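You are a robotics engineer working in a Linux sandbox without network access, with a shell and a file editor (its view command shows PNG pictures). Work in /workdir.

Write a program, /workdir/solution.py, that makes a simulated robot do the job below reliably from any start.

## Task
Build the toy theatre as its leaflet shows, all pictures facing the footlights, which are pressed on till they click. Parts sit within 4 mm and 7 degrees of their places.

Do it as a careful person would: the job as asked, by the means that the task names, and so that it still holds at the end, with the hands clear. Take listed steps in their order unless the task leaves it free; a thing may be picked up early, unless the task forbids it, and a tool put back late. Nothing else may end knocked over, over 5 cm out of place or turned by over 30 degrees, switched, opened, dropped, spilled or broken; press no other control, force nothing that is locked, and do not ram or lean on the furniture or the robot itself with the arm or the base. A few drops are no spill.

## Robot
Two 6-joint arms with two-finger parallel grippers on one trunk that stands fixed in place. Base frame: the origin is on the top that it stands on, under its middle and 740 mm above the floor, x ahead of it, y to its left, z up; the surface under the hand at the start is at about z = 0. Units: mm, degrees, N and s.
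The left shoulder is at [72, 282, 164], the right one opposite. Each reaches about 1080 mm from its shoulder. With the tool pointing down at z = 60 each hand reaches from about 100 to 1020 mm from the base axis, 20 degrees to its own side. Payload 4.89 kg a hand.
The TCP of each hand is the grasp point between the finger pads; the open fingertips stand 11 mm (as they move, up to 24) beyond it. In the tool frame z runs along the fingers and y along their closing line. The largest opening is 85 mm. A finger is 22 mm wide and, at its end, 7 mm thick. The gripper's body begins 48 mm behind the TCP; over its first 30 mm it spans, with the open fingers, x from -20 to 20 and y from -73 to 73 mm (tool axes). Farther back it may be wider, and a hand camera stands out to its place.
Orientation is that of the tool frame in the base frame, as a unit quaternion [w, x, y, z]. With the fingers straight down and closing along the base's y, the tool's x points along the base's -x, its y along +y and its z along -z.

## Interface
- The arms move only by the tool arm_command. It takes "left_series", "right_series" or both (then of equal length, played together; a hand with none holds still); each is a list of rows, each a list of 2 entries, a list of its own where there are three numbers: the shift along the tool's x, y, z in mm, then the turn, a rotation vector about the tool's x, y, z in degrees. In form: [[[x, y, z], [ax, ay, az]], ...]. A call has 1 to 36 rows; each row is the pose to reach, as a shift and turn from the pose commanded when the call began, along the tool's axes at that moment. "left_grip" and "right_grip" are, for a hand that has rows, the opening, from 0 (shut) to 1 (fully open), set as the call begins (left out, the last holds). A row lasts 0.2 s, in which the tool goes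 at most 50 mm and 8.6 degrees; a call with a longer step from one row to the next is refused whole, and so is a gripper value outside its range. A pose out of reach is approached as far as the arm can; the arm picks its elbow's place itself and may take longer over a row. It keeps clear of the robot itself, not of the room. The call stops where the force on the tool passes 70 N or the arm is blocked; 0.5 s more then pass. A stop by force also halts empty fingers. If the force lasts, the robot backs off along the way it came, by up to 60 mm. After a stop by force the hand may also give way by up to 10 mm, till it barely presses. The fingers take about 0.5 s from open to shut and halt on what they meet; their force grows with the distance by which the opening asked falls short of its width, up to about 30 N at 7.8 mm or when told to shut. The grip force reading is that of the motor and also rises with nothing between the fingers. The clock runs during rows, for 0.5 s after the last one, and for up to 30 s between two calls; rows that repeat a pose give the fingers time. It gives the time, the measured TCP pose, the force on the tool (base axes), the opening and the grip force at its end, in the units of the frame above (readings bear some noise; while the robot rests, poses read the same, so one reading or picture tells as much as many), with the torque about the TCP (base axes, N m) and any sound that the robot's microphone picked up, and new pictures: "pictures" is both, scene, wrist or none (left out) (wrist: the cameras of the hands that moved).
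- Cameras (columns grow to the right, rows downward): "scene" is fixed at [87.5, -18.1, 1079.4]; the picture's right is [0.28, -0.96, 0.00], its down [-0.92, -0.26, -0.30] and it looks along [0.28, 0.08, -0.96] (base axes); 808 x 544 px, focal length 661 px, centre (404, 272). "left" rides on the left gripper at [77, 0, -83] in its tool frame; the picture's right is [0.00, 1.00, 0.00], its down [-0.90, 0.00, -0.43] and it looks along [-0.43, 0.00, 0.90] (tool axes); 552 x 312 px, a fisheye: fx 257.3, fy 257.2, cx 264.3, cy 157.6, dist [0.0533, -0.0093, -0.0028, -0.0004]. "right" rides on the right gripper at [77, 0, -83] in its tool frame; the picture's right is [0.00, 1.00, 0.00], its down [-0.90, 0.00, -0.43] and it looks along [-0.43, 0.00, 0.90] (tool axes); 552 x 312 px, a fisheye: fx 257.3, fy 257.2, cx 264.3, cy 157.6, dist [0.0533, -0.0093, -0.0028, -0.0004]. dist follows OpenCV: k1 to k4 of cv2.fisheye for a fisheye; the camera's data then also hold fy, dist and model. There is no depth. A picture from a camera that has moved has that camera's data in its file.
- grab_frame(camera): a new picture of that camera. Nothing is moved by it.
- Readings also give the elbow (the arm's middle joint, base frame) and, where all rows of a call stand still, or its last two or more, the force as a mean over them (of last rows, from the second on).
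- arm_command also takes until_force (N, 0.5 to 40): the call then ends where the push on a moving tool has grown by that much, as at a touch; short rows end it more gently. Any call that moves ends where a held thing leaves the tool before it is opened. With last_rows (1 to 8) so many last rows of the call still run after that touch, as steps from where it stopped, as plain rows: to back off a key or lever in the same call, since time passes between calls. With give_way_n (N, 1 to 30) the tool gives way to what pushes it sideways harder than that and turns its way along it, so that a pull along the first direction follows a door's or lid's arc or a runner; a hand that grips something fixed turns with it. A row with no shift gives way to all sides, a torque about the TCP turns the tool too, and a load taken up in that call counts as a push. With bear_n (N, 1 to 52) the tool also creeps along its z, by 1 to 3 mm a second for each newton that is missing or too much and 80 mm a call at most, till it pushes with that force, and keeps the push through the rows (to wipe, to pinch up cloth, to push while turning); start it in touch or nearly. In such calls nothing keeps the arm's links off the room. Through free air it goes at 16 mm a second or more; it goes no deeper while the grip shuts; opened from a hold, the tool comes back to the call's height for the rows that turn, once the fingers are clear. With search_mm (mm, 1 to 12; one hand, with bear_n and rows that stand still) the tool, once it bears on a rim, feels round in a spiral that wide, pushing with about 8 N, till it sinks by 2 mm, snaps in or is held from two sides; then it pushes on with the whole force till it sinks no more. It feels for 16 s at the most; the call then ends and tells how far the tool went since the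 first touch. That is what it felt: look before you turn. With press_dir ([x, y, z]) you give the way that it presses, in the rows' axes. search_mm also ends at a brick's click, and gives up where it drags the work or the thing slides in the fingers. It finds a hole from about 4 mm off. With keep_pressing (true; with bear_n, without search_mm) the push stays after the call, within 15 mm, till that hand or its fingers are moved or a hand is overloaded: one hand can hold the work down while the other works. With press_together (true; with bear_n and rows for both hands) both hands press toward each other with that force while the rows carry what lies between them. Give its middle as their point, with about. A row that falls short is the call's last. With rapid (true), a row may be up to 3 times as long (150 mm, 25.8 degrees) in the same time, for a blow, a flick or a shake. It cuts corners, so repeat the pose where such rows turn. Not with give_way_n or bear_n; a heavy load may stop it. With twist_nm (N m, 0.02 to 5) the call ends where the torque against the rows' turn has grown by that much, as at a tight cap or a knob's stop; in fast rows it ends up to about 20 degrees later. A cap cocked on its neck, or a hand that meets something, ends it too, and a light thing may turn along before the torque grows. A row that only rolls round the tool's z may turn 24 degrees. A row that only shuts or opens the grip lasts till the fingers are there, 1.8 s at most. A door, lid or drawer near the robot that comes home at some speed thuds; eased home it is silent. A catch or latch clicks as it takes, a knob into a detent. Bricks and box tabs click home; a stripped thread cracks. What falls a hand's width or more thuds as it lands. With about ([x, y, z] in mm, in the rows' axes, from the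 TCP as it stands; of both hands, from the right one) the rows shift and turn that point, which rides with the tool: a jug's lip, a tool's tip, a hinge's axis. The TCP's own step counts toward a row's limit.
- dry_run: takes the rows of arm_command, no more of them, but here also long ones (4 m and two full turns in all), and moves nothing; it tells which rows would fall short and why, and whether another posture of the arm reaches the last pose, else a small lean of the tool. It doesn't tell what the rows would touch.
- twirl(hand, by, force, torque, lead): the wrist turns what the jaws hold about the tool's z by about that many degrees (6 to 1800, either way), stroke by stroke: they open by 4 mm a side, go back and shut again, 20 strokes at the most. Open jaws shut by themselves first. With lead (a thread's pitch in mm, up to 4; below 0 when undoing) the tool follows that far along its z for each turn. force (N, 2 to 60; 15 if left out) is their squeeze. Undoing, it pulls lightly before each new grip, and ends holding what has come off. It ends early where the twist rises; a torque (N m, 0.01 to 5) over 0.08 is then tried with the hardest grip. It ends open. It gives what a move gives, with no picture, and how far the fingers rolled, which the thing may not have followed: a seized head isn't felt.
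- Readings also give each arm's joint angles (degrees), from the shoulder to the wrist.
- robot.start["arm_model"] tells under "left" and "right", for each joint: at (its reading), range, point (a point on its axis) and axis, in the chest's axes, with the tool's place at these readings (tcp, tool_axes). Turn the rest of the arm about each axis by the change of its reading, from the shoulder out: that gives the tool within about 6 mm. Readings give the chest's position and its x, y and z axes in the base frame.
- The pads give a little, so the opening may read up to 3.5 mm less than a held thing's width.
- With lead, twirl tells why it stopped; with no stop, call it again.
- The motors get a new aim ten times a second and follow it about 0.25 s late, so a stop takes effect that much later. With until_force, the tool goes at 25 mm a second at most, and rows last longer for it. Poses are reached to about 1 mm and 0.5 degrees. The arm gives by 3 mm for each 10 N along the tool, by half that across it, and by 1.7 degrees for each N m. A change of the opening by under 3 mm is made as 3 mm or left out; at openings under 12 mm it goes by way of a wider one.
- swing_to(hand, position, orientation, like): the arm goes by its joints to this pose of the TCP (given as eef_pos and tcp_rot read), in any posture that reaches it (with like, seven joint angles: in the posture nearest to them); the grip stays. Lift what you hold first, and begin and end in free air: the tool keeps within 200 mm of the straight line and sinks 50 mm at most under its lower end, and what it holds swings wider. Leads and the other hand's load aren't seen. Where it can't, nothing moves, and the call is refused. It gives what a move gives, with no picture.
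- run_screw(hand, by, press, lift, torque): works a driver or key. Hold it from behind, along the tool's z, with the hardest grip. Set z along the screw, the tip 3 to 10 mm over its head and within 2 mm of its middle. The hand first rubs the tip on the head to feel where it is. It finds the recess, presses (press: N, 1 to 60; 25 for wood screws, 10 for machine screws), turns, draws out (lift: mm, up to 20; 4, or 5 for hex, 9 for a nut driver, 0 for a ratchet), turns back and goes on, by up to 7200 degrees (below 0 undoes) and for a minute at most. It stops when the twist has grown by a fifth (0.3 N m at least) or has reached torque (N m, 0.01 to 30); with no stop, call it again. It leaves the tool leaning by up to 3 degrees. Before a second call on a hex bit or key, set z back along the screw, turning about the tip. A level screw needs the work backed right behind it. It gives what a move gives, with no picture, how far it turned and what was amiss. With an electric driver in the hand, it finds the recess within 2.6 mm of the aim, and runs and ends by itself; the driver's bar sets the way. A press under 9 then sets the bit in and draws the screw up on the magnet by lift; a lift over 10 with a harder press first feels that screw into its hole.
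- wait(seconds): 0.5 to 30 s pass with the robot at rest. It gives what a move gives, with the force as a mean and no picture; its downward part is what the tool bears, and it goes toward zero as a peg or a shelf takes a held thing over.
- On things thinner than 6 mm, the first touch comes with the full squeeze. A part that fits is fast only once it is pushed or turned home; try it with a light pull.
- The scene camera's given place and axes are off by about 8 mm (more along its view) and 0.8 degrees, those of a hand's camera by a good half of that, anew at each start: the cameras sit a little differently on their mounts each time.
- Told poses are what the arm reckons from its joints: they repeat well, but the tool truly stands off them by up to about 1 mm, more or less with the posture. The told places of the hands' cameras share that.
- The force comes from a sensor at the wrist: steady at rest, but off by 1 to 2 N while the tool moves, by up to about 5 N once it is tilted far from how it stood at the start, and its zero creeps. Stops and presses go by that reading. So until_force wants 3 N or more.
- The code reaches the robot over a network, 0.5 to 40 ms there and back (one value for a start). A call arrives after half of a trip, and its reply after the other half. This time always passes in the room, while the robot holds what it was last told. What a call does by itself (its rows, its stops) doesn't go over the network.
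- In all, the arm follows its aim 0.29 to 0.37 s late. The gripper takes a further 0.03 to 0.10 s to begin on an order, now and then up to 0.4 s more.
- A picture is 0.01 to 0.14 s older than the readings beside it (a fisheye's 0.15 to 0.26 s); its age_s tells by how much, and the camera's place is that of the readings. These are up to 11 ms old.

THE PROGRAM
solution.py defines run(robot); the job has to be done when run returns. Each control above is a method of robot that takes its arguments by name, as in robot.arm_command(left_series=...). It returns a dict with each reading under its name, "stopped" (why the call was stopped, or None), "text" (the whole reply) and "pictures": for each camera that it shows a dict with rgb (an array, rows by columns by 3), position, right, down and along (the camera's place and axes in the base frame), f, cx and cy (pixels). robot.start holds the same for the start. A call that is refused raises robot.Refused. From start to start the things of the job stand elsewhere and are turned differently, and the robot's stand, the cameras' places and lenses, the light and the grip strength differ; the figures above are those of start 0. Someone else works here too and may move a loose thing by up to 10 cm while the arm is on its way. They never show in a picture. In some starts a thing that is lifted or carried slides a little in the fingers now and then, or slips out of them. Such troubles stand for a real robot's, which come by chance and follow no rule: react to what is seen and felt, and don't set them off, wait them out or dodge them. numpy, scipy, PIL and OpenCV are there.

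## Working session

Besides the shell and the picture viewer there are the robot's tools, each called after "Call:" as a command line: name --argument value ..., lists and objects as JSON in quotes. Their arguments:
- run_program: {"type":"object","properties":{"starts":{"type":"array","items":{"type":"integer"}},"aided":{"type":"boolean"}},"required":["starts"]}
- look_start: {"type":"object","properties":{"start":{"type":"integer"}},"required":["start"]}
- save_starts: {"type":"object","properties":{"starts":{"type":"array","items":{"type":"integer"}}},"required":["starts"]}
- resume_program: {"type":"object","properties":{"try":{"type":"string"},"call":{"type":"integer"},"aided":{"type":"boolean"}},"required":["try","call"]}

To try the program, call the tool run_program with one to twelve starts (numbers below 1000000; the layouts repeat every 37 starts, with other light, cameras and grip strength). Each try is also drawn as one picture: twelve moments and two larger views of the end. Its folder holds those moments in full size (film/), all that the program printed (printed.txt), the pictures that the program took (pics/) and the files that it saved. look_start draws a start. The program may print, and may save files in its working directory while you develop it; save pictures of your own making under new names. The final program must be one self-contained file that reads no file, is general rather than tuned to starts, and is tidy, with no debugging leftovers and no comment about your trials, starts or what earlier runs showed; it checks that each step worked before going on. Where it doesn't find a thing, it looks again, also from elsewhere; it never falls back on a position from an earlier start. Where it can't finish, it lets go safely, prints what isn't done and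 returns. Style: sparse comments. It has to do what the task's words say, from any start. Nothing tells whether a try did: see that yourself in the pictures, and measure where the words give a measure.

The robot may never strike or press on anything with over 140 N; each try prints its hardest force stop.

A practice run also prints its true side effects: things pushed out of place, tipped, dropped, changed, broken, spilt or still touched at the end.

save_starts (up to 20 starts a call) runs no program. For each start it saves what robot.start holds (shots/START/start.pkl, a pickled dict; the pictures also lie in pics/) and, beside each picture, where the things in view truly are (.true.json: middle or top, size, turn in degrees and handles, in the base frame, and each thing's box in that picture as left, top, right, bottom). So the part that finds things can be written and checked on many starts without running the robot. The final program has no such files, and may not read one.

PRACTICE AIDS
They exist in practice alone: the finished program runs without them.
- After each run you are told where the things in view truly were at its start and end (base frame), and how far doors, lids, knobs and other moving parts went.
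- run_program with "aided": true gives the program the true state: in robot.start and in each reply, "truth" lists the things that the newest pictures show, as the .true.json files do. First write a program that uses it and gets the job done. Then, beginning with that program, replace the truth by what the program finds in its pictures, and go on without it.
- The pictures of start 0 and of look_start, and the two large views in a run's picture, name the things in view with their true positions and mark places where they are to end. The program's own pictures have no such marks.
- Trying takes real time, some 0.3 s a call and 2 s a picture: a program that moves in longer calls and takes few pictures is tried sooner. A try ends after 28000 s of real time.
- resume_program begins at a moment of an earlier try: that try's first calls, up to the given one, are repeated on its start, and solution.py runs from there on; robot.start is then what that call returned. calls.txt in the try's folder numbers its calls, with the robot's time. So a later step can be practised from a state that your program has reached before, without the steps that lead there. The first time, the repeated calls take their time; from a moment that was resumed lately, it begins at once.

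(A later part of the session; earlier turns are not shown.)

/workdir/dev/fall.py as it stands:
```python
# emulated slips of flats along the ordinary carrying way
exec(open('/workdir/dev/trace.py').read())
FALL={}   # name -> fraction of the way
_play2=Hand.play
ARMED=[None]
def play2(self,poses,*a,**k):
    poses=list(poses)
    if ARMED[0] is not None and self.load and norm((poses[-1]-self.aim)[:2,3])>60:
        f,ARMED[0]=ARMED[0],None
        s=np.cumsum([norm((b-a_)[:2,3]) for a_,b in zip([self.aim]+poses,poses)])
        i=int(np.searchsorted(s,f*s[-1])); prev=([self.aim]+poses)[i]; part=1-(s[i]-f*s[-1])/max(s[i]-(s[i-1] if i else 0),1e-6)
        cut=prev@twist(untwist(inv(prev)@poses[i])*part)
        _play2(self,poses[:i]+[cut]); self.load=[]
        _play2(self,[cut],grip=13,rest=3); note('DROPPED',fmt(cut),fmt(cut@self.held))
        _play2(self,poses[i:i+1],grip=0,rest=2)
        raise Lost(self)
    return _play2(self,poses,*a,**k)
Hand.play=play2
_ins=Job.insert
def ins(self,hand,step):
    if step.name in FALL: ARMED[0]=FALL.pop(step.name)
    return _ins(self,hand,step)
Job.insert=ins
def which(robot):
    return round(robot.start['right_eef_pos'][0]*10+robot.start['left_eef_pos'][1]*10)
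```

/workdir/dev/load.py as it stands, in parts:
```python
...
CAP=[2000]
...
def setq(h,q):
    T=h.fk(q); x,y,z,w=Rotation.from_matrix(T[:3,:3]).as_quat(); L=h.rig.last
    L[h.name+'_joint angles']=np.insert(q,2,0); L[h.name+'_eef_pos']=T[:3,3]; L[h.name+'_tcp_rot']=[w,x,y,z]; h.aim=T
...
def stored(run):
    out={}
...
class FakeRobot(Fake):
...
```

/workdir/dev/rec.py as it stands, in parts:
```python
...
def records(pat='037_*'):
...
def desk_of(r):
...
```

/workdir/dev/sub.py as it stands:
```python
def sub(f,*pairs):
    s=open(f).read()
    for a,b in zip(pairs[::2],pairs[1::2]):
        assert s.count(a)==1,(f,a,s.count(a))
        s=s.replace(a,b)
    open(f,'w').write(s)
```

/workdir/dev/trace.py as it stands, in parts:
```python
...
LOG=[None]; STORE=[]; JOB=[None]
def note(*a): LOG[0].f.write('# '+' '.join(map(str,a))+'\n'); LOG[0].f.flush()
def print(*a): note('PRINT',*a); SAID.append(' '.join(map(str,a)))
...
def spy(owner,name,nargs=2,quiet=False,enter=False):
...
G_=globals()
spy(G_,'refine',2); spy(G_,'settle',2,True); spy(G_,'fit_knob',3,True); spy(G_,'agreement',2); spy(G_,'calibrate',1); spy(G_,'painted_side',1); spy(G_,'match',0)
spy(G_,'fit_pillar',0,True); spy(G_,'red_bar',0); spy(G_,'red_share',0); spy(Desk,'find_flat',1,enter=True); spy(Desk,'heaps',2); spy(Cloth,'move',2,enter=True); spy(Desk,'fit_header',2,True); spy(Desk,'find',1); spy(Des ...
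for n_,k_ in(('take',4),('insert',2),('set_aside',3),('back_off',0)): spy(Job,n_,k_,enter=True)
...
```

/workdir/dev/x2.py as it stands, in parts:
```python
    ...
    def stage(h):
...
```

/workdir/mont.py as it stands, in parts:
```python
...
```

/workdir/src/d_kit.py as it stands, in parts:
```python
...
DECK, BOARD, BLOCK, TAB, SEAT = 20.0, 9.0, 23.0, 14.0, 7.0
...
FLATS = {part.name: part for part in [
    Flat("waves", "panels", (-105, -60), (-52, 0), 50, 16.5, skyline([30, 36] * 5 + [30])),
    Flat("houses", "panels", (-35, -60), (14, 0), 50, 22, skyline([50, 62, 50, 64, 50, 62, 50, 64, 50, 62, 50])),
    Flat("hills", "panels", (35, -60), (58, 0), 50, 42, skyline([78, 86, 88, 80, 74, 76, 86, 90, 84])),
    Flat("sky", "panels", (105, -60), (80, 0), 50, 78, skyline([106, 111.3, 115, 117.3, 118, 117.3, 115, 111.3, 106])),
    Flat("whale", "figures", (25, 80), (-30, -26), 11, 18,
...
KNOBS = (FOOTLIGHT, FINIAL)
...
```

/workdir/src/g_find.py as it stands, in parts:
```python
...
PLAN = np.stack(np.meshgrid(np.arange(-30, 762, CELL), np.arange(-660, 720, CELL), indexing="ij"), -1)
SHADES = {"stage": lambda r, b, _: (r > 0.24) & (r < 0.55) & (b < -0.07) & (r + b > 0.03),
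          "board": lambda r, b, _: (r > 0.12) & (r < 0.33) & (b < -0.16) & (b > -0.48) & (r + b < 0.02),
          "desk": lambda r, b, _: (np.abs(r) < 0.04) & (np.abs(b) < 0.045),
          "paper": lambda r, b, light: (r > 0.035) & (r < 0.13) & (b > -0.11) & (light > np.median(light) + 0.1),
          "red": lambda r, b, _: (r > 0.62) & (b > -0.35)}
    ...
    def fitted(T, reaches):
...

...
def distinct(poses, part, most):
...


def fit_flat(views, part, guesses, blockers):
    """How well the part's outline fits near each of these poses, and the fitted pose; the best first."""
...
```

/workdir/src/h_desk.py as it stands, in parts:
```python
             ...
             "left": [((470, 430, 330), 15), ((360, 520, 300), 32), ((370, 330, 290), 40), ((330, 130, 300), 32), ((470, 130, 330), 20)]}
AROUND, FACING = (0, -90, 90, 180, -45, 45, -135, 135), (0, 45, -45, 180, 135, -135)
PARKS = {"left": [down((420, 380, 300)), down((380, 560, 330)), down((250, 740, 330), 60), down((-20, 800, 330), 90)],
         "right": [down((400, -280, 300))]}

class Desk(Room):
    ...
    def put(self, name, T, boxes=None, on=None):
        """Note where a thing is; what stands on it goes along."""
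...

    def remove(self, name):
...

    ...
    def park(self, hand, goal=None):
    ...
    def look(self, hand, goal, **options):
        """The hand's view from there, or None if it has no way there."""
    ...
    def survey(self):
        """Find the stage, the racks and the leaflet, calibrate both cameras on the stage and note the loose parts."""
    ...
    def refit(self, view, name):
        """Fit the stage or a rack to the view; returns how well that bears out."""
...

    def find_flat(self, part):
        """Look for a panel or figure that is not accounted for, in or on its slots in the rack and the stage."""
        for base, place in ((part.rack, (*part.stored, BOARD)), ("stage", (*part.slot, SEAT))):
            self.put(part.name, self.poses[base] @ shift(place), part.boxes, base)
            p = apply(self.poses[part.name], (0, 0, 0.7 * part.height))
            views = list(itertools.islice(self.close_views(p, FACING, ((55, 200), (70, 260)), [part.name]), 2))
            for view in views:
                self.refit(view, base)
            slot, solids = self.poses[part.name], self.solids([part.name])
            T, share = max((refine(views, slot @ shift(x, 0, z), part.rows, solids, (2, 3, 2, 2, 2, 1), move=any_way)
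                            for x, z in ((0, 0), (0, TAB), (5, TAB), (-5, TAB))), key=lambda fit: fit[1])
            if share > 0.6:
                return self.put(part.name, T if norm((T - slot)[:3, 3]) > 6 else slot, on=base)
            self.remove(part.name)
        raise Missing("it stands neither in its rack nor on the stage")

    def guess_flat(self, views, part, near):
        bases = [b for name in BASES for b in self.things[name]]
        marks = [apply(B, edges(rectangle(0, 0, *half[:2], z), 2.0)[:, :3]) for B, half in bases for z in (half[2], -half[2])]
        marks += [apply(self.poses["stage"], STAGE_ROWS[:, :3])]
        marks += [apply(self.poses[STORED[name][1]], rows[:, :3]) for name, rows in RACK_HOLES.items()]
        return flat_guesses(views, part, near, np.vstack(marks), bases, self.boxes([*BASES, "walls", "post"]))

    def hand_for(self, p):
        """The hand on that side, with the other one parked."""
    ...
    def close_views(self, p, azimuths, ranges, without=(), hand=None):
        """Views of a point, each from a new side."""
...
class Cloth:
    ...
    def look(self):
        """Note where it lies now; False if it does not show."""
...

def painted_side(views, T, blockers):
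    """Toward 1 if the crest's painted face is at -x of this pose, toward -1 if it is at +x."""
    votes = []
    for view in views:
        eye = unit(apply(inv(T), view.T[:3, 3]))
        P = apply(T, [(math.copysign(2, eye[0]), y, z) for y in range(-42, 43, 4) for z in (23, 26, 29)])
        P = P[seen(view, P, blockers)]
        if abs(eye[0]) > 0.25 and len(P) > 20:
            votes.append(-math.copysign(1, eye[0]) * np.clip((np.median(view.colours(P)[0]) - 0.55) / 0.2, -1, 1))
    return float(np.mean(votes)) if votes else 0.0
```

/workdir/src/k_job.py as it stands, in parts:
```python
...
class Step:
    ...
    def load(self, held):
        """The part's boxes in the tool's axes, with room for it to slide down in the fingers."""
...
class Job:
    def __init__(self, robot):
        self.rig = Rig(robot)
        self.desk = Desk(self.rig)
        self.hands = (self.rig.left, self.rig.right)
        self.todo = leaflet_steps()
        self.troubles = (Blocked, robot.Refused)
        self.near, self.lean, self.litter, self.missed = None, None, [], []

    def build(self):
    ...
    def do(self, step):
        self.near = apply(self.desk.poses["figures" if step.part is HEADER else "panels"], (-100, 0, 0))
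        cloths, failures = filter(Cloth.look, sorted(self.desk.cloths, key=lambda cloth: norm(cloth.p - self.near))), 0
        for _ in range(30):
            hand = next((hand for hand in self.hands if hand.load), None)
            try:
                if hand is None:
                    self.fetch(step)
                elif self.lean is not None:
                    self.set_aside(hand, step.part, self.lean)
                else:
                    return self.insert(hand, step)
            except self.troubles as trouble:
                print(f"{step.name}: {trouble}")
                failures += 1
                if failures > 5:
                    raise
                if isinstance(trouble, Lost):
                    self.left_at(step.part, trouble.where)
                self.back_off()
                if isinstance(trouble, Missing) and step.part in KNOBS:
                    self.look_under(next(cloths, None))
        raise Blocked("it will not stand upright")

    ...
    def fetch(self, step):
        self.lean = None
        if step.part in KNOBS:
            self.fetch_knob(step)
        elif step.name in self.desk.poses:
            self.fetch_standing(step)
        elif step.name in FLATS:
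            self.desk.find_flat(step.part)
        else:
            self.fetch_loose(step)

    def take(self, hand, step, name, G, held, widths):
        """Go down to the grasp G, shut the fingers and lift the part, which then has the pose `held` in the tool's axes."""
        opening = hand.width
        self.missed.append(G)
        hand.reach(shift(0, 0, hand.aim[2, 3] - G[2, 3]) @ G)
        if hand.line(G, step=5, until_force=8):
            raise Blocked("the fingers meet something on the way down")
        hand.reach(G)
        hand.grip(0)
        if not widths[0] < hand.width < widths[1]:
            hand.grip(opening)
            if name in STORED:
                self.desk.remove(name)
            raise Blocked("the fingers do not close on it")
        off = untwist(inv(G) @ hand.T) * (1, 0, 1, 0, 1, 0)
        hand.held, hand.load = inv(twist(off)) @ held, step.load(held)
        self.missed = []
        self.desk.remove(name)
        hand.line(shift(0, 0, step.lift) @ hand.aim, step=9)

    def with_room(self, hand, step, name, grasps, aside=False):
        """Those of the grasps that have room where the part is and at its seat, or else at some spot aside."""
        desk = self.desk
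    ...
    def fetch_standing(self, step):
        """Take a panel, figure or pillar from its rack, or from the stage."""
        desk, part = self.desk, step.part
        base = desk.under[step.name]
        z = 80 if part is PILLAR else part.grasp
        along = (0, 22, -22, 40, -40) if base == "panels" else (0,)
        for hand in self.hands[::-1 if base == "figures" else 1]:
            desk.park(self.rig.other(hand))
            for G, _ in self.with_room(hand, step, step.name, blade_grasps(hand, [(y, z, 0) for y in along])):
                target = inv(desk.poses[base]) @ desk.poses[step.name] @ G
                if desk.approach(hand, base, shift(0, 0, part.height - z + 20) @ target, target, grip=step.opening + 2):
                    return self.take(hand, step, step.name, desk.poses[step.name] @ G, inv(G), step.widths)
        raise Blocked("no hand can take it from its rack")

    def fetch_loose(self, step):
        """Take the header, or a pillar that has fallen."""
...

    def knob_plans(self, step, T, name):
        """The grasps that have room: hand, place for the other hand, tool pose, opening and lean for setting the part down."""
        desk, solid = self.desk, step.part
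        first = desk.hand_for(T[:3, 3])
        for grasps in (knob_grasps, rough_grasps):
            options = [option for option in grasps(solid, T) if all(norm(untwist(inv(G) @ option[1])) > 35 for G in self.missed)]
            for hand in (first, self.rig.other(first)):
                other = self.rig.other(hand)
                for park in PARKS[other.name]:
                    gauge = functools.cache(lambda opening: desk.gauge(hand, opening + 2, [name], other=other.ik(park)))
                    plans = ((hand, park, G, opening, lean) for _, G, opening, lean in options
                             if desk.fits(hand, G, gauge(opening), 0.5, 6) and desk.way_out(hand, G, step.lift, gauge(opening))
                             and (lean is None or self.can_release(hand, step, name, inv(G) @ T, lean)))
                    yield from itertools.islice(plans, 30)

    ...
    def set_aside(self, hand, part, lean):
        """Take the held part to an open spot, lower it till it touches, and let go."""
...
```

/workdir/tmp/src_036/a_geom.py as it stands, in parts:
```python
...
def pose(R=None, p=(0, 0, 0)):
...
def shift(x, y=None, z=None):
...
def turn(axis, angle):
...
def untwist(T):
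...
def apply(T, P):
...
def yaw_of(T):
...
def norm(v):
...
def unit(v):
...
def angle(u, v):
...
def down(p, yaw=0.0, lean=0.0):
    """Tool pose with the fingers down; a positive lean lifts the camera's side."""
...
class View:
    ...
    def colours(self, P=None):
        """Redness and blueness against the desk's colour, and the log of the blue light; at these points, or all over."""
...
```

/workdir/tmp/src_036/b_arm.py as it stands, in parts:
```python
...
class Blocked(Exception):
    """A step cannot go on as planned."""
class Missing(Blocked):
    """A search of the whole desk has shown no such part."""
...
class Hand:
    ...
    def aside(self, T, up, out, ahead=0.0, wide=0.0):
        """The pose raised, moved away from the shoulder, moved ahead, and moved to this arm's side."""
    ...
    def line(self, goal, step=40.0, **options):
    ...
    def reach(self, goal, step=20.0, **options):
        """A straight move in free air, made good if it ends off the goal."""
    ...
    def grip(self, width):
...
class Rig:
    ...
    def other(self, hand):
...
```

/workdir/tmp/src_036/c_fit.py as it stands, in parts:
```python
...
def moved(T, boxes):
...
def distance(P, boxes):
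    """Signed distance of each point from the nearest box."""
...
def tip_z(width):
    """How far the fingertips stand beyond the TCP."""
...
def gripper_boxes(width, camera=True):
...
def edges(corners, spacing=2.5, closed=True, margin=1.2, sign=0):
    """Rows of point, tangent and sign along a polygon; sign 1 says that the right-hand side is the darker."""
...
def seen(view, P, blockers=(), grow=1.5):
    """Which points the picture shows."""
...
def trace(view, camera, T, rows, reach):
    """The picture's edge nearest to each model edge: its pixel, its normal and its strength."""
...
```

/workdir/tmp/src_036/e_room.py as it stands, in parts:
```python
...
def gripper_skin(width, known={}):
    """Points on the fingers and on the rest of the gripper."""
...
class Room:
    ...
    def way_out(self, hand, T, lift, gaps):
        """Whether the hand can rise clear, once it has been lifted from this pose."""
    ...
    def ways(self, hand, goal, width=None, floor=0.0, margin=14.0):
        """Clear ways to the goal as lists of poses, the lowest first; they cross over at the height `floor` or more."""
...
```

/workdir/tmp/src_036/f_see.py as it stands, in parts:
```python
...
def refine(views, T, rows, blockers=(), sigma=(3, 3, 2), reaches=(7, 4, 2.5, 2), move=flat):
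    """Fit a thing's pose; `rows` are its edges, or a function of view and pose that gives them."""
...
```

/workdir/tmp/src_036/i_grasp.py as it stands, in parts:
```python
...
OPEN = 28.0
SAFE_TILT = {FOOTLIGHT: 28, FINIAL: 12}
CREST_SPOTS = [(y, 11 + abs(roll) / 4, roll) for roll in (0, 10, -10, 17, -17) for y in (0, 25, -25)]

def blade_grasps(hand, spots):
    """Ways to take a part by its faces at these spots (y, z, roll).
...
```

```bash
cd /workdir; cat > /tmp/e.py <<'EOF'
exec(open('/workdir/dev/sub.py').read())
s=open('src/h_desk.py').read()
a=s.index('    def find_flat(self, part):'); b=s.index('    def guess_flat(')
s=s[:a]+'''    def find_in_slot(self, part):
        """Whether a panel or figure that is not accounted for stands in or on its slot in the rack or the stage."""
        for base, place in ((part.rack, (*part.stored, BOARD)), ("stage", (*part.slot, SEAT))):
            self.put(part.name, self.poses[base] @ shift(place), part.boxes, base)
            p = apply(self.poses[part.name], (0, 0, 0.7 * part.height))
            views = list(itertools.islice(self.close_views(p, FACING, ((55, 200), (70, 260)), [part.name]), 2))
            for view in views:
                self.refit(view, base)
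            slot, solids = self.poses[part.name], self.solids([part.name])
            guesses = [slot @ shift(0, 0, TAB + z) @ turn(X, tilt) @ shift(0, 0, -TAB) for z, tilt in WEDGED]
            guesses += [slot @ shift(x, 0, TAB) for x in (0, 5, -5)]
            T, share = max((refine(views, T, part.rows, solids, (2, 3, 2, 2, 2, 1), move=any_way) for T in guesses), key=lambda fit: fit[1])
            if share > 0.6:
                self.put(part.name, T if np.abs(apply(T, part.rim) - apply(slot, part.rim)).max() > 5 else slot, on=base)
                return True
            self.remove(part.name)
        return False

    def find_fallen(self, part, near):
        """The pose of a panel or figure that has fallen near a point, or elsewhere along its way."""
        start, end = apply(self.poses[part.rack], (*part.stored, 0)), apply(self.poses["stage"], (*part.slot, 0))
        for p in (near, start, end, (start + end) / 2):
            views = list(itertools.islice(self.close_views(np.r_[p[:2], 30], AROUND, ((70, 300), (60, 330))), 4))
            fits = fit_flat(views, part, self.guess_flat(views, part, p), self.solids()) if views else []
            for guess in distinct([T for fit, T in fits if fit > 0.5], part, 3):
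                T = self.inspect_flat(part, guess)
                if T is not None:
                    return T
        raise Missing("it is not in sight between its rack and the stage")

    def inspect_flat(self, part, guess, hand=None):
        """The pose of a loose panel or figure about there, from views of its faces; or None."""
        name, views = f"loose {part.name}", []
        self.put(name, guess, part.boxes)
        azimuths = yaw_of(guess) + np.array([0, 180, 45, -135, -45, 135, 90, -90])
        for view in self.close_views((guess @ part.middle)[:3, 3], azimuths, ((55, 200), (70, 240), (42, 240)), hand=hand):
            views += [view] * (abs(unit(apply(inv(guess @ part.middle), view.T[:3, 3]))[0]) > 0.3)
            if len(views) == 3:
                break
        self.remove(name)
        for fit, T in fit_flat(views, part, (guess, guess @ turn(Z, 180)), self.solids()) if views else ():
            P = [(0, y, z) for y in range(-7, 8, 2) for z in range(TAB + 3, min(int(0.8 * part.height), 60), 3)]
            if fit > 0.6 and painted_side(views, T, P, self.solids()) > 0.3:
                return T
        return None

'''+s[b:]
a=s.index('def painted_side(')
s=s[:a]+'''def painted_side(views, T, P, blockers):
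    """Toward 1 if a flat part's painted face is at -x of this pose and its bare wood at +x, toward -1 if it is the other way."""
    votes = []
    for view in views:
        eye = unit(apply(inv(T), view.T[:3, 3]) - np.mean(P, 0))
        shown = apply(T, P)[seen(view, apply(T, P), blockers)]
        if abs(eye[0]) > 0.25 and len(shown) > 15:
            votes.append(math.copysign(1, eye[0]) * (2 * SHADES["board"](*view.colours(shown)).mean() - 1))
    return float(np.mean(votes)) if votes else 0.0
'''
open('/workdir/tmp/h_new.py','w').write(s)
EOF
python /tmp/e.py; grep -n "TAB" src/d_kit.py | head -3; python - <<'EOF'
exec(open('/workdir/dev/load.py').read())
job=Job(FakeRobot(1)); print(job.rig.left.limits, job.rig.right.limits)
EOF
```

```text
6:DECK, BOARD, BLOCK, TAB, SEAT = 20.0, 9.0, 23.0, 14.0, 7.0
20:        self.boxes = [box((-1.5, lo[0], TAB), (1.5, hi[0], hi[1])), box((-1.5, -tab, 0), (1.5, tab, TAB))]
22:        self.rim = [(0, y, z) for y, z in [outline[0], (-tab, TAB), (-tab, 0), (tab, 0), (tab, TAB), *outline[1:]]]
[[-167.  167.]
 [ -92.  109.]
 [   5.  161.]
 [ -63.  270.]
 [-167.  167.]
 [-172.  172.]] [[-167.  167.]
 [ -92.  109.]
 [   5.  161.]
 [ -63.  270.]
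 [-167.  167.]
 [-172.  172.]]
```

```bash
cd /workdir; cat > dev/f3.py <<'EOF'
exec(open('/workdir/dev/load.py').read())
import collections
face={n:np.array([(0,y,z) for y in range(-84,85,3) for z in range(14,120,3) if cv2.pointPolygonTest(p.outline.astype(np.float32),(y,z),True)>2]) for n,p in FLATS.items()}
S=collections.defaultdict(list)
runs=sorted(glob.glob('/workdir/runs/03[0-5]_*/views.pkl'))+sorted(glob.glob('/workdir/runs/02[6-9]_*/views.pkl'))
for f in runs[:26]:
    try: V=stored(f.split('/')[-2])
    except Exception as e: continue
    for v in V.values():
        if 'stage' not in v.poses: continue
        for n,p in FLATS.items():
            if n not in v.poses: continue
            T=v.poses[n]; e=apply(inv(T@p.middle),v.T[:3,3])
            if norm(e)>300 or abs(unit(e)[0])<.3: continue
            bl=[b for m,q in PARTS.items() if m!=n and m in v.poses for b in moved(v.poses[m],q.boxes)]
            P=apply(T,face[n]+np.sign(e[0])*1.5*X); P=P[seen(v,P,bl)]
            if len(P)>0.6*len(face[n]):
                r,b,l=v.colours(P); S[n,e[0]>0].append((SHADES['board'](r,b,l).mean(),np.median(r),np.median(b),((r>0.1)&(r<0.42)&(b<-0.15)&(b>-0.62)).mean()))
for k,a in sorted(S.items()):
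    a=np.array(a); print(k,len(a),*[np.percentile(a[:,j],[2,50,98]).round(2) for j in range(4)])
EOF
time python dev/f3.py
```

```text
('boat', np.False_) 63 [0.04 0.17 0.96] [0.21 0.27 0.31] [-1.08 -0.65 -0.33] [0.08 0.24 0.99]
('boat', np.True_) 228 [0.88 1.   1.  ] [0.26 0.27 0.28] [-0.39 -0.36 -0.34] [1. 1. 1.]
('clock tower', np.False_) 232 [0.   0.03 0.19] [0.37 0.44 0.49] [-0.5  -0.4  -0.33] [0.17 0.33 0.6 ]
('clock tower', np.True_) 1 [0.85 0.85 0.85] [0.21 0.21 0.21] [-0.44 -0.44 -0.44] [0.99 0.99 0.99]
('fir tree', np.False_) 217 [0.   0.01 0.28] [-0.53 -0.42  0.12] [-0.32 -0.26 -0.22] [0.01 0.07 0.44]
('fir tree', np.True_) 3 [0.75 0.76 0.82] [0.21 0.21 0.25] [-0.44 -0.43 -0.34] [0.91 1.   1.  ]
('hills', np.False_) 185 [0.   0.   0.35] [-0.35 -0.31 -0.1 ] [-0.8  -0.73 -0.53] [0.   0.   0.36]
('houses', np.False_) 171 [0.12 0.22 0.71] [0.25 0.39 0.44] [-0.47 -0.4  -0.29] [0.28 0.44 0.81]
('houses', np.True_) 22 [0.65 0.99 1.  ] [0.25 0.28 0.29] [-0.46 -0.37 -0.35] [1. 1. 1.]
('lighthouse', np.False_) 125 [0.   0.1  0.77] [0.19 0.36 0.47] [-0.27 -0.19 -0.12] [0.04 0.22 0.77]
('lighthouse', np.True_) 86 [0.68 0.85 1.  ] [0.25 0.28 0.3 ] [-0.42 -0.39 -0.36] [0.98 1.   1.  ]
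('sky', np.False_) 126 [0.28 0.48 0.55] [0.06 0.13 0.18] [-0.3  -0.2  -0.08] [0.29 0.49 0.57]
('sky', np.True_) 3 [0.99 1.   1.  ] [0.25 0.25 0.26] [-0.38 -0.37 -0.36] [0.99 1.   1.  ]
('waves', np.False_) 56 [0.   0.   0.98] [-0.47 -0.36  0.2 ] [-0.31  0.36  0.41] [0. 0. 1.]
('waves', np.True_) 66 [0.96 1.   1.  ] [0.23 0.24 0.27] [-0.4  -0.33 -0.29] [1. 1. 1.]
('whale', np.False_) 52 [0.   0.01 0.97] [0.03 0.05 0.21] [-0.32  0.    0.04] [0.   0.02 1.  ]
('whale', np.True_) 213 [0.68 0.98 1.  ] [0.26 0.28 0.31] [-0.42 -0.38 -0.34] [1. 1. 1.]
real	0m29.576s
user	0m25.650s
sys	0m1.586s
```

```bash
cd /workdir; cat > /tmp/e2.py <<'EOF'
exec(open('/workdir/dev/sub.py').read())
old=open('src/h_desk.py').read(); new=open('tmp/h_new.py').read()
s=new[:new.index('def painted_side(')]+old[old.index('def painted_side('):]
open('src/h_desk.py','w').write(s)
sub('src/h_desk.py','''            P = [(0, y, z) for y in range(-7, 8, 2) for z in range(TAB + 3, min(int(0.8 * part.height), 60), 3)]
            if fit > 0.6 and painted_side(views, T, P, self.solids()) > 0.3:''','''            if fit > 0.6 and right_way_round(views, part, T, self.solids()):''',
'''AROUND, FACING = (0, -90, 90, 180, -45, 45, -135, 135), (0, 45, -45, 180, 135, -135)
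''','''AROUND, FACING = (0, -90, 90, 180, -45, 45, -135, 135), (0, 45, -45, 180, 135, -135)
WEDGED = ((0, 0), (2, 6), (2, -6), (6, 12), (6, -12), (9, 0))
''')
sub('src/d_kit.py','''        self.rim = [(0, y, z)''','''        self.face = np.array([(0, y, z) for y in range(-84, 85, 3) for z in range(0, 120, 3)
                              if cv2.pointPolygonTest(np.float32(outline), (y, z), True) > 2])
        self.rim = [(0, y, z)''')
sub('src/g_find.py','''          "desk": lambda''','''          "wood": lambda r, b, _: (r > 0.1) & (r < 0.42) & (b < -0.15) & (b > -0.62),
          "desk": lambda''')
open('src/g_find.py','a').write('''

def right_way_round(views, part, T, blockers):
    """Whether the views show paint where this pose has the part's front, and bare wood where it has its back."""
    votes = 0.0
    for view in views:
        side = math.copysign(1, apply(inv(T), view.T[:3, 3])[0])
        P = apply(T, part.face + 1.5 * side * X)
        shown = seen(view, P, blockers)
        if shown.any():
            votes += side * shown.mean() * np.clip((SHADES["wood"](*view.colours(P[shown])).mean() - 0.85) / 0.1, -1, 1)
    return votes > 0.25 * len(views)
''')
open('src/i_grasp.py','a').write('''

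def rim_grasps(part, T):
    """Ways to take a fallen panel or figure by its faces or its edges: tool pose in its axes, and its width between the pads."""
    rim, options = edges(part.rim, 0.5, margin=0)[:, :3], []
    for spin in range(0, 360, 15):
        R = turn(X, spin)
        _, s, t = apply(inv(R), rim).T
        middle = apply(inv(R) @ part.middle, (0, 0, 0))[1]
        for y in np.arange(s.min(), s.max(), 2.5):
            pad, wide = np.abs(s - y) < 9, np.abs(s - y) < 12.5
            lo, hi = t[wide].min(), t[wide].max()
            cost = abs(y - middle) / 25
            if np.ptp(np.r_[y, s[pad & (t > hi - 11)]]) > 15 and t[np.abs(s - y) < 22].max() < hi + 25:
                options += [(cost, R @ down((0, y, hi + 8), yaw), 3.0) for yaw in (90, -90)]
            top, bottom = s[pad & (t > hi - 1.4)], s[pad & (t < lo + 1.4)]
            if hi - lo < 78 and len(top) and len(bottom) and max(top.min() - bottom.max(), bottom.min() - top.max()) < -2:
                level = max(np.ptp(s[pad & (side * t > (side * t)[pad].max() - 0.3)]) for side in (1, -1))
                G = R @ shift(0, y, (lo + hi) / 2) @ turn(Y, math.copysign(90, -T[2, 0])) @ turn(Z, 90)
                if level > 6:
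                    options.append((cost + 2 + (hi - lo) / 40 - level / 10, G @ shift(0, 0, 1.2 - tip_z(hi - lo)), hi - lo))
    options = [(cost + angle((T @ G)[:3, 2], -Z) / 12, G, span) for cost, G, span in options if (T @ G)[2, 2] < -0.55]
    return [(G, span) for _, G, span in sorted(options, key=lambda option: option[0])]


def room_beside(G, span, others):
    """Those of another hand's grasps on the same part that keep clear of this one, the roomiest first."""
    boxes = moved(G, gripper_boxes(min(span + OPEN / 2, 85)))
    P = np.vstack(gripper_skin(16))[::3]
    gaps = [min(distance(apply(H @ shift(0, 0, -back), P), boxes).min() for back in (0, 25, 50)) for H in others]
    return [others[i] for i in np.argsort(-np.minimum(gaps, 24), kind="stable") if gaps[i] > 12]
''')
sub('src/k_job.py','''        self.near, self.lean, self.litter, self.missed = None, None, [], []
''','''        self.near, self.lean, self.handles, self.litter, self.missed = None, None, [], [], []
''','''                    self.set_aside(hand, step.part, self.lean)
                else:''','''                    self.set_aside(hand, step.part, self.lean)
                elif self.handles:
                    self.pass_on(hand, step)
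                else:''','''        self.lean = None
        if step.part in KNOBS:''','''        self.lean, self.handles = None, []
        if step.part in KNOBS:''','''        elif step.name in FLATS:
            self.desk.find_flat(step.part)
        else:
            self.fetch_loose(step)
''','''        elif step.name not in FLATS:
            self.fetch_loose(step)
        elif not self.desk.find_in_slot(step.part):
            self.fetch_fallen(step)
''','''        opening = hand.width
        self.missed.append(G)
        hand.reach(shift(0, 0, hand.aim[2, 3] - G[2, 3]) @ G)
        if hand.line''','''        hand.reach(shift(0, 0, hand.aim[2, 3] - G[2, 3]) @ G)
        self.seize(hand, step, name, G, held, widths)
        hand.line(shift(0, 0, step.lift) @ hand.aim, step=9)

    def seize(self, hand, step, name, G, held, widths):
        opening = hand.width
        self.missed.append(G)
        if hand.line''','''        self.desk.remove(name)
        hand.line(shift(0, 0, step.lift) @ hand.aim, step=9)

    def with_room(self, hand, step, name, grasps, aside=False):
        """Those of the grasps that have room where the part is and at its seat, or else at some spot aside."""
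        desk = self.desk
        gaps = desk.gauge(hand, step.opening + 2, [name])
        for before, after in grasps:
            ends = [desk.poses[name] @ before] + [desk.poses["stage"] @ step.seat @ after] * (not aside)
''','''        self.desk.remove(name)

    def with_room(self, hand, step, name, grasps, aside=False):
        """Those of the grasps that have room where the part is, if that is noted, and at its seat or else at some spot aside."""
        desk = self.desk
        gaps = desk.gauge(hand, step.opening + 2, [name])
        for before, after in grasps:
            ends = [desk.poses[name] @ before] if name in desk.poses else []
            ends += [] if aside else [desk.poses["stage"] @ step.seat @ after]
''','''    def knob_plans(self''','''    def fallen_plans(self, step, T):
        """The grasps that have room: hand, tool pose in the part's axes, width between the pads, and the other hand's grasps if it must take over."""
        desk, part = self.desk, step.part
        first = desk.hand_for(T[:3, 3])
        desk.park(first)
        hands = (first, self.rig.other(first))
        spots = [(y, z, 0) for y in ((0, 22, -22) if part.rack == "panels" else (0,)) for z in (part.grasp, max(part.grasp, part.height - 22))]
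        fitting = {hand: [G for G, _ in self.with_room(hand, step, None, blade_grasps(hand, spots))] for hand in hands}
        for direct, hand in itertools.product((True, False), hands):
            gauge = functools.cache(lambda span: desk.gauge(hand, min(span + OPEN / 2, 85), load=[]))
            for G, span in [(G, 3.0) for G in fitting[hand]] if direct else rim_grasps(part, T):
                if (all(norm(untwist(inv(other) @ T @ G)) > 12 for other in self.missed)
                        and all(desk.fits(hand, T @ G @ shift(0, 0, -back), gauge(round(span)), -1.5, 3) for back in range(0, 61, 12))
                        and desk.way_out(hand, T @ G, step.lift, desk.gauge(hand, span, load=moved(inv(G), part.boxes)))):
                    handles = [] if direct else room_beside(G, span, fitting[self.rig.other(hand)])
                    if direct or handles:
                        yield hand, G, span, handles

    def line_up(self, hand, part, T, G, span):
        """Bring the open fingers before a loose panel or figure; its pose as seen from there, or None if there is no way."""
        desk, name = self.desk, f"loose {part.name}"
        back = 25 + tip_z(span) - apply(inv(G), part.rim)[:, 2].min()
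        desk.put(name, T, part.boxes)
        try:
            view = desk.look(hand, T @ G @ shift(0, 0, -back), then=[T @ G], grip=min(span + OPEN / 2, 85))
        finally:
            desk.remove(name)
        if not view:
            return None
        T, share = refine([view], T, part.contour, desk.solids(), (1, 1, 1), (3, 2), shift)
        if 0 < share < 0.35:
            raise Blocked("it is not where it was")
        hand.reach(T @ G @ shift(0, 0, -back))
        return T

    def fetch_fallen(self, step):
        """Take a panel or figure that has fallen; if it cannot be fitted with that grasp, `handles` are the other hand's grasps."""
        part = step.part
        found = self.desk.find_fallen(part, self.near)
        self.near = (found @ part.middle)[:3, 3]
        for hand, G, span, self.handles in itertools.islice(self.fallen_plans(step, found), 12):
            T = self.line_up(hand, part, found, G, span)
            if T is not None:
                break
        else:
            self.missed = []
            raise Blocked("no hand can take it where it lies")
        goal = T @ G
        if span > 10:
            # The fingertips feel for what it lies on, and back off by as much as they advance in shutting.
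            advance = tip_z(span) - tip_z(hand.width)
            hand.line(goal @ shift(0, 0, -8), step=8, until_force=8)
            touched = hand.line(goal @ shift(0, 0, advance + 3), step=1.5, until_force=3)
            goal = goal @ shift(0, 0, (inv(goal) @ hand.T)[2, 3] - advance - 0.2 * bool(touched))
        self.seize(hand, step, None, goal, inv(goal) @ T, (span - 6, span + 4) if span > 10 else step.widths)
        if self.handles:
            hand.load = moved(hand.held, part.boxes)
        hand.line(shift(0, 0, step.lift) @ hand.aim, step=6)

    def meetings(self, giver, part):
        """Poses of the held part in mid-air, each with a grasp by which the other hand can take it there."""
        desk, taker, A = self.desk, self.rig.other(giver), inv(giver.held)
        gaps, side = desk.gauge(giver), math.copysign(90, taker.base[1])
        for G in self.handles[:6]:
            across = unit(A[:3, 2] - G[:3, 2])
            level = inv(pose(np.column_stack([across, (Y_ := unit(np.cross(A[:3, 2], G[:3, 2] + 0.01 * X))), np.cross(across, Y_)])))
            options = []
            for x, y, z, yaw, pitch, roll in itertools.product((-90, -20), (0, -70), (200, 260), (0, 25, -25), (0, 20, -20), range(0, 360, 30)):
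                M = shift(apply(desk.poses["stage"], (x, y, z))) @ turn(Z, side + yaw) @ turn(Y, pitch) @ turn(X, roll) @ level @ inv(part.middle)
                steep = max((M @ A)[2, 2], (M @ G)[2, 2])
                if steep < -0.2:
                    options.append((steep + z / 1000, M))
            for _, M in sorted(options, key=lambda option: option[0]):
                if taker.ik(M @ G) is not None and desk.fits(giver, M @ A, gaps, 25, 25):
                    near = desk.gauge(taker, 16, other=giver.ik(M @ A))
                    if desk.fits(taker, M @ G @ shift(0, 0, -70), near, 25, 15) and desk.fits(taker, M @ G, near, 25, -10):
                        yield M, G

    def pass_on(self, giver, step):
        """Hold the part out to the other hand, which takes it the way it is to be fitted."""
        desk, part, taker = self.desk, step.part, self.rig.other(giver)
        desk.park(taker)
        for M, G in itertools.islice(self.meetings(giver, part), 8):
            if desk.go(giver, M @ inv(giver.held)):
                break
        else:
            raise Blocked("the hands find no way to meet")
        load, giver.load = giver.load, []
        try:
            T = desk.inspect_flat(part, giver.T @ giver.held, taker)
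            T = self.line_up(taker, part, giver.T @ giver.held if T is None else T, G, 3.0)
            if T is None:
                raise Blocked(f"the {taker.name} hand finds no way to it")
            self.seize(taker, step, None, T @ G, inv(G), step.widths)
        except self.troubles:
            giver.load, self.handles = load, self.handles[1:] + self.handles[:1]
            taker.line(taker.T @ shift(0, 0, -50), step=15)
            raise
        self.handles = []
        giver.grip(min(giver.width + OPEN / 2, 85))
        giver.line(giver.aim @ shift(0, 0, -70), step=15)
        desk.park(giver)

    def knob_plans(self''')
EOF
python /tmp/e2.py; cat > dev/f4.py <<'EOF'
exec(open('/workdir/dev/rec.py').read())
import time
R=records()
for i in map(int,sys.argv[1:]):
    r=R[i]; job=desk_of(r); d=job.desk; part=FLATS[r['name']]; t0=time.time(); c=np.array(r['truth']['centre'])
    step=next(s for s in job.todo if s.name==r['name'])
    H=[T for _,T in pickle.load(open(f'/workdir/tmp/h{i}.pkl','rb')) if norm((T@part.middle)[:3,3]-c)<3]
    if not H: continue
    T=H[0]; W=[v for v in r['W'] if abs(unit(apply(inv(T@part.middle),v.T[:3,3]))[0])>.3]
    ok=[right_way_round(W,part,U,d.solids()) for U in (T,T@turn(Z,180))]
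    if ok[1]: T=T@turn(Z,180)
    plan=next(job.fallen_plans(step,T),None); t1=time.time()
    if not plan: print(i,r['name'],ok,'NO PLAN',len(rim_grasps(part,T)),f'{t1-t0:.0f}s',flush=True); continue
    hand,G,span,job.handles=plan; msg=''
    if job.handles:
        hand.held=inv(G); hand.load=moved(hand.held,part.boxes); job.rig.last[hand.name+'_width']=span
        m=next(job.meetings(hand,part),None)
        if m:
            M,Gb=m; o=job.rig.other(hand); msg=f"A {hand.ik(M@G).round()} B {o.ik(M@Gb).round()} tipB {apply(Gb,(0,0,24)).round()}"
            setq(hand,hand.ik(shift(0,0,53)@T@G)); msg+=f" way {next(d.ways(hand,M@G),None) is not None}"
        else: msg='NO MEETING'
    print(i,r['name'],ok,hand.name,'tip',apply(G,(0,0,tip_z(span))).round(),'span',round(span),'tilt',round(angle((T@G)[:3,2],-Z)),len(job.handles),f'{t1-t0:.0f}s {time.time()-t1:.0f}s',msg,flush=True)
EOF
export OMP_NUM_THREADS=1 OPENBLAS_NUM_THREADS=1; (python dev/f4.py 0 1 2 3 4 5 6 >tmp/o1 2>&1 & python dev/f4.py 7 8 9 10 11 12 13 >tmp/o2 2>&1; wait); cat tmp/o1 tmp/o2
```

```text
0 whale [np.True_, np.False_] left tip [ 0. -0. 18.] span 3 tilt 1 0 1s 0s 
1 boat [np.True_, np.False_] left tip [-1. -0. -0.] span 22 tilt 6 20 2s 0s A [-16. -29. 144.  96.  40.  27.] B [  60.   10.  127.  188.  107. -115.] tipB [ 0.  0. 48.] way True
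3 waves [np.True_, np.False_] left tip [-1. -6. 18.] span 36 tilt 3 4 3s 0s A [  12.  -29.  145.  128.   46. -140.] B [  31.  -14.  139.  153.   53. -139.] tipB [ 0. 22. 21.] way True
4 whale [np.True_, np.False_] left tip [ 1.  4. 29.] span 46 tilt 0 15 1s 0s A [ 12. -28. 145. 128.  46. 116.] B [  30.  -12.  138.  152.   52. -141.] tipB [ 0.  0. 39.] way True
5 boat [np.True_, np.False_] left tip [ 1. -0. -0.] span 22 tilt 2 20 2s 0s A [  6. -32. 148. 122.  45.  99.] B [ 30. -13. 138. 151.  52.  39.] tipB [ 0.  0. 48.] way True
6 lighthouse [np.True_, np.False_] left tip [ 0. -3. 48.] span 3 tilt 1 8 1s 0s A [  4. -31. 151. 126.  33.  98.] B [ 22. -14. 144. 159.  38. 126.] tipB [ 0.  0. 81.] way True
7 hills [np.True_, np.False_] left tip [-1. -3. 38.] span 77 tilt 3 2 3s 0s A [  13.  -27.  146.  131.   46. -139.] B [  32.  -14.  139.  153.   53. -139.] tipB [ 0. 22. 47.] way True
9 sky [np.False_, np.True_] NO PLAN 0 3s
10 waves [np.False_, np.True_] left tip [-1. -6. 18.] span 36 tilt 4 4 3s 0s A [  15.  -27.  145.  132.   47. -135.] B [  30.  -17.  141.  151.   52. -140.] tipB [ 0. 22. 21.] way True
11 whale [np.True_, np.False_] left tip [ 0. -0. 18.] span 3 tilt 3 0 1s 0s 
12 houses [np.True_, np.False_] NO PLAN 62 10s
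13 lighthouse [np.True_, np.False_] left tip [ 0. -3. 48.] span 3 tilt 2 8 1s 0s A [  7. -29. 152. 134.  34. 104.] B [ 20. -18. 146. 155.  38. 124.] tipB [ 0.  0. 81.] way True
```

```bash
cd /workdir; cat > dev/f5.py <<'EOF'
exec(open('/workdir/dev/rec.py').read())
R=records(); i=int(sys.argv[1]); r=R[i]; job=desk_of(r); d=job.desk; part=FLATS[r['name']]; step=next(s for s in job.todo if s.name==r['name'])
T=pickle.load(open(f'/workdir/tmp/h{i}.pkl','rb'))[0][1]; print(T.round(2), list(d.things))
spots=[(y,z,0) for y in (0,22,-22,45,-45) for z in (part.grasp,max(part.grasp,part.height-22))]
fit={h:[G for G,_ in job.with_room(h,step,None,blade_grasps(h,spots))] for h in job.hands}; print([len(v) for v in fit.values()])
for h in job.hands:
  for G,span in rim_grasps(part,T)[:24]:
    q=h.ik(T@G); g=d.gauge(h,min(span+14,85),load=[])
    print(h.name,apply(G,(0,0,tip_z(span))).round(),round(span),q is not None and np.round(g(q),1),len(room_beside(G,span,fit[job.rig.other(h)])))
EOF
python dev/f5.py 12
```

```text
[[ 1.0000e-02 -6.3000e-01  7.8000e-01  3.6277e+02]
 [-0.0000e+00  7.8000e-01  6.3000e-01  1.4610e+01]
 [-1.0000e+00 -1.0000e-02  0.0000e+00  2.1510e+01]
 [ 0.0000e+00  0.0000e+00  0.0000e+00  1.0000e+00]] ['post', 'stage', 'panels', 'figures', 'hills', 'sky', 'lighthouse', 'clock tower', 'fir tree', 'pillar 1', 'pillar 2', 'leaflet', 'walls', 'loose footlight 0', 'loose footlight 1', 'loose footlight 2', 'loose footlight 3', 'loose finial 8', 'loose finial 9', 'loose header 12', 'boat']
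[100, 100]
left [ 1.  1. 31.] 62 [ 4.3 35.6] 21
left [ 1. -1. 31.] 62 [ 4.3 42.7] 21
left [ 1. -2. 31.] 62 [ 4.3 35.6] 21
left [ 1.  2. 31.] 62 [ 4.3 40.2] 21
left [ 1. -3. 31.] 62 [ 4.3 45.2] 21
left [ 1.  4. 31.] 62 [ 4.3 35.6] 21
left [ 1. -4. 31.] 62 [ 4.3 35.6] 21
left [ 1.  4. 31.] 62 [ 4.3 37.7] 20
left [ 1. -6. 31.] 62 [ 4.3 47.7] 24
left [ 1.  6. 31.] 62 [ 4.3 35.6] 24
left [ 1. -6. 31.] 62 [ 4.3 35.6] 23
left [ 1.  7. 31.] 62 [ 4.3 35.2] 24
left [ 1.  8. 31.] 62 [ 4.3 33.2] 27
left [ 1. -8. 31.] 62 [ 4.4 48.3] 27
left [ 1. 26. 32.] 64 [ 4.4 15.7] 29
left [  1. -26.  32.] 64 [ 4.6 48.6] 29
left [  1. -26.  32.] 64 [ 4.6 35.1] 30
left [ 1. 27. 32.] 64 [ 4.4 15.2] 31
left [ 1. 28. 32.] 64 [ 4.4 13.2] 33
left [  1. -28.  32.] 64 [ 4.7 48.6] 33
left [  1. -29.  32.] 64 [ 4.7 35.1] 34
left [ 1. 29. 32.] 64 [ 4.4 12.7] 35
left [ 1. 31. 32.] 64 [ 4.4 10.7] 37
left [  1. -31.  32.] 64 [ 4.7 48.6] 36
right [ 1.  1. 31.] 62 [ 4.3 35.6] 21
right [ 1. -1. 31.] 62 [ 4.3 42.7] 21
right [ 1. -2. 31.] 62 [ 4.3 35.6] 21
right [ 1.  2. 31.] 62 [ 4.3 40.2] 21
right [ 1. -3. 31.] 62 [ 4.3 45.2] 21
right [ 1.  4. 31.] 62 [ 4.3 35.6] 21
right [ 1. -4. 31.] 62 [ 4.3 35.6] 21
right [ 1.  4. 31.] 62 [ 4.3 37.7] 20
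right [ 1. -6. 31.] 62 [ 4.3 47.7] 24
right [ 1.  6. 31.] 62 [ 4.3 35.6] 24
right [ 1. -6. 31.] 62 [ 4.3 35.6] 23
right [ 1.  7. 31.] 62 [ 4.3 35.2] 24
right [ 1.  8. 31.] 62 [ 4.3 33.2] 27
right [ 1. -8. 31.] 62 [ 4.4 48.3] 27
right [ 1. 26. 32.] 64 [ 4.4 15.7] 29
right [  1. -26.  32.] 64 [ 4.6 48.6] 29
right [  1. -26.  32.] 64 [ 4.6 35.1] 30
right [ 1. 27. 32.] 64 [ 4.4 15.2] 31
right [ 1. 28. 32.] 64 [ 4.4 13.2] 33
right [  1. -28.  32.] 64 [ 4.7 48.6] 33
right [  1. -29.  32.] 64 [ 4.7 35.1] 34
right [ 1. 29. 32.] 64 [ 4.4 12.7] 35
right [ 1. 31. 32.] 64 [ 4.4 10.7] 37
right [  1. -31.  32.] 64 [ 4.7 48.6] 36
```

```bash
cd /workdir; cat > /tmp/e2.py <<'EOF'
exec(open('/workdir/dev/sub.py').read())
sub('src/k_job.py','''        spots = [(y, z, 0) for y in ((0, 22, -22) if part.rack == "panels" else (0,)) for z in (part.grasp, max(part.grasp, part.height - 22))]
''','''        spots = [(y, z, 0) for y in ALONG[part.rack] for z in sorted({part.grasp, max(part.grasp, part.height - 22)})]
''','''        along = (0, 22, -22, 40, -40) if base == "panels" else (0,)
''','','''blade_grasps(hand, [(y, z, 0) for y in along])''','''blade_grasps(hand, [(y, z, 0) for y in ALONG.get(base, (0,))])''')
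sub('src/i_grasp.py','''CREST_SPOTS =''','''ALONG = {"panels": (0, 22, -22, 40, -40), "figures": (0,)}
CREST_SPOTS =''')
sub('dev/trace.py',"spy(Desk,'find_flat',1,enter=True);","spy(Desk,'find_in_slot',1); spy(Desk,'find_fallen',2); spy(Desk,'inspect_flat',2); spy(G_,'fit_flat',0,True); spy(G_,'right_way_round',0); spy(Job,'line_up',5); spy(Job,'pass_on',1,enter=True); spy(Job,'seize',4,enter=True);")
EOF
python /tmp/e2.py; cat >> dev/fall.py <<'EOF'
def chain(pick,cap=500):
    """pick(step, rng) -> fraction, None (no drop) or 'skip'"""
    def build(self):
        d=self.desk; d.survey(); rng=np.random.default_rng(which(LOG[0])+SEED[0])
        steps=[s for s in self.todo if s.name in FLATS]
        for k,step in enumerate(steps):
            self.todo=steps[k:]; f=pick(step,rng); CAP[0]=LOG[0].t-LOG[0].start.get('time',0)+cap if LOG[0].t else cap
            if f=='skip': continue
            if f=='end': break
            if f is not None: FALL[step.name]=f
            try: t0=LOG[0].t; self.do(step); RES.append(f'{step.name[:5]} {f and round(f,2)} ok {LOG[0].t-t0:.0f}')
            except self.troubles as e:
                RES.append(f'{step.name[:5]} {f and round(f,2)} FAIL {e}'); break
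        note('RES',*RES); builtins.print('; '.join(RES))
    Job.build=build
RES=[]; SEED=[0]
EOF
cat > solution.py <<'EOF'
exec(open('/workdir/dev/fall.py').read())
chain(lambda s,rng:{'waves':0.7,'whale':'skip','boat':0.8}.get(s.name,'end'),cap=300)
EOF
```

```text
(no output)
```

Call:
run_program --starts '[3]'

```text
start 3: the program ran to its end; ended at 153 s after 76 calls; force stops 0; side effects: none; picture: runs/038_start3/film.png
truly, at the start (base frame, mm): theatre stage middle [358.0, 44.0, 14.0], turned -94.0 degrees; waves panel middle [291.0, 279.0, 27.0], turned -90.0 degrees; sailing boat figure middle [403.0, -293.0, 44.0], turned -88.0 degrees; whale figure middle [400.0, -194.0, 37.0], turned -88.0 degrees; lighthouse figure middle [472.0, -231.0, 58.0], turned -88.0 degrees; houses panel middle [361.0, 279.0, 41.0], turned -90.0 degrees; fir tree figure middle [474.0, -301.0, 59.0], turned -88.0 degrees; clock tower figure middle [469.0, -161.0, 60.0], turned -88.0 degrees; hills panel middle [431.0, 279.0, 54.0], turned -90.0 degrees; sky panel middle [503.0, 279.0, 68.0], turned -90.0 degrees; pillar middle [406.0, -388.0, 77.0], turned -88.0 degrees; finial middle [203.0, 356.0, 16.0], turned -9.0 degrees; pillar middle [476.0, -386.0, 77.0], turned -88.0 degrees; finial middle [222.0, 475.0, 16.0], turned 34.0 degrees; theatre header middle [277.0, -220.0, 30.0], turned -33.0 degrees; footlight middle [154.0, 324.0, 9.0], turned 163.0 degrees
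truly, at the end (base frame, mm): theatre stage middle [358.0, 44.0, 14.0], turned -94.0 degrees; waves panel middle [333.0, 121.0, 22.0], turned -95.0 degrees; sailing boat figure middle [403.0, -293.0, 44.0], turned -88.0 degrees; whale figure middle [400.0, -194.0, 37.0], turned -88.0 degrees; lighthouse figure middle [472.0, -231.0, 58.0], turned -88.0 degrees; houses panel middle [361.0, 279.0, 41.0], turned -90.0 degrees; fir tree figure middle [474.0, -301.0, 59.0], turned -88.0 degrees; clock tower figure middle [469.0, -161.0, 60.0], turned -88.0 degrees; hills panel middle [431.0, 279.0, 54.0], turned -90.0 degrees; sky panel middle [503.0, 279.0, 68.0], turned -90.0 degrees; pillar middle [406.0, -388.0, 77.0], turned -88.0 degrees; finial middle [203.0, 356.0, 16.0], turned -9.0 degrees; pillar middle [476.0, -386.0, 77.0], turned -88.0 degrees; finial middle [222.0, 475.0, 16.0], turned 34.0 degrees; theatre header middle [277.0, -220.0, 30.0], turned -33.0 degrees; footlight middle [154.0, 324.0, 9.0], turned 163.0 degrees
waves: it has slipped out of the left hand | ~~~~~~~~~~~~~~~~~~~~~~~~~~~~~~~~
TypeError: can't multiply sequence by non-int of type 'numpy.bool'
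```

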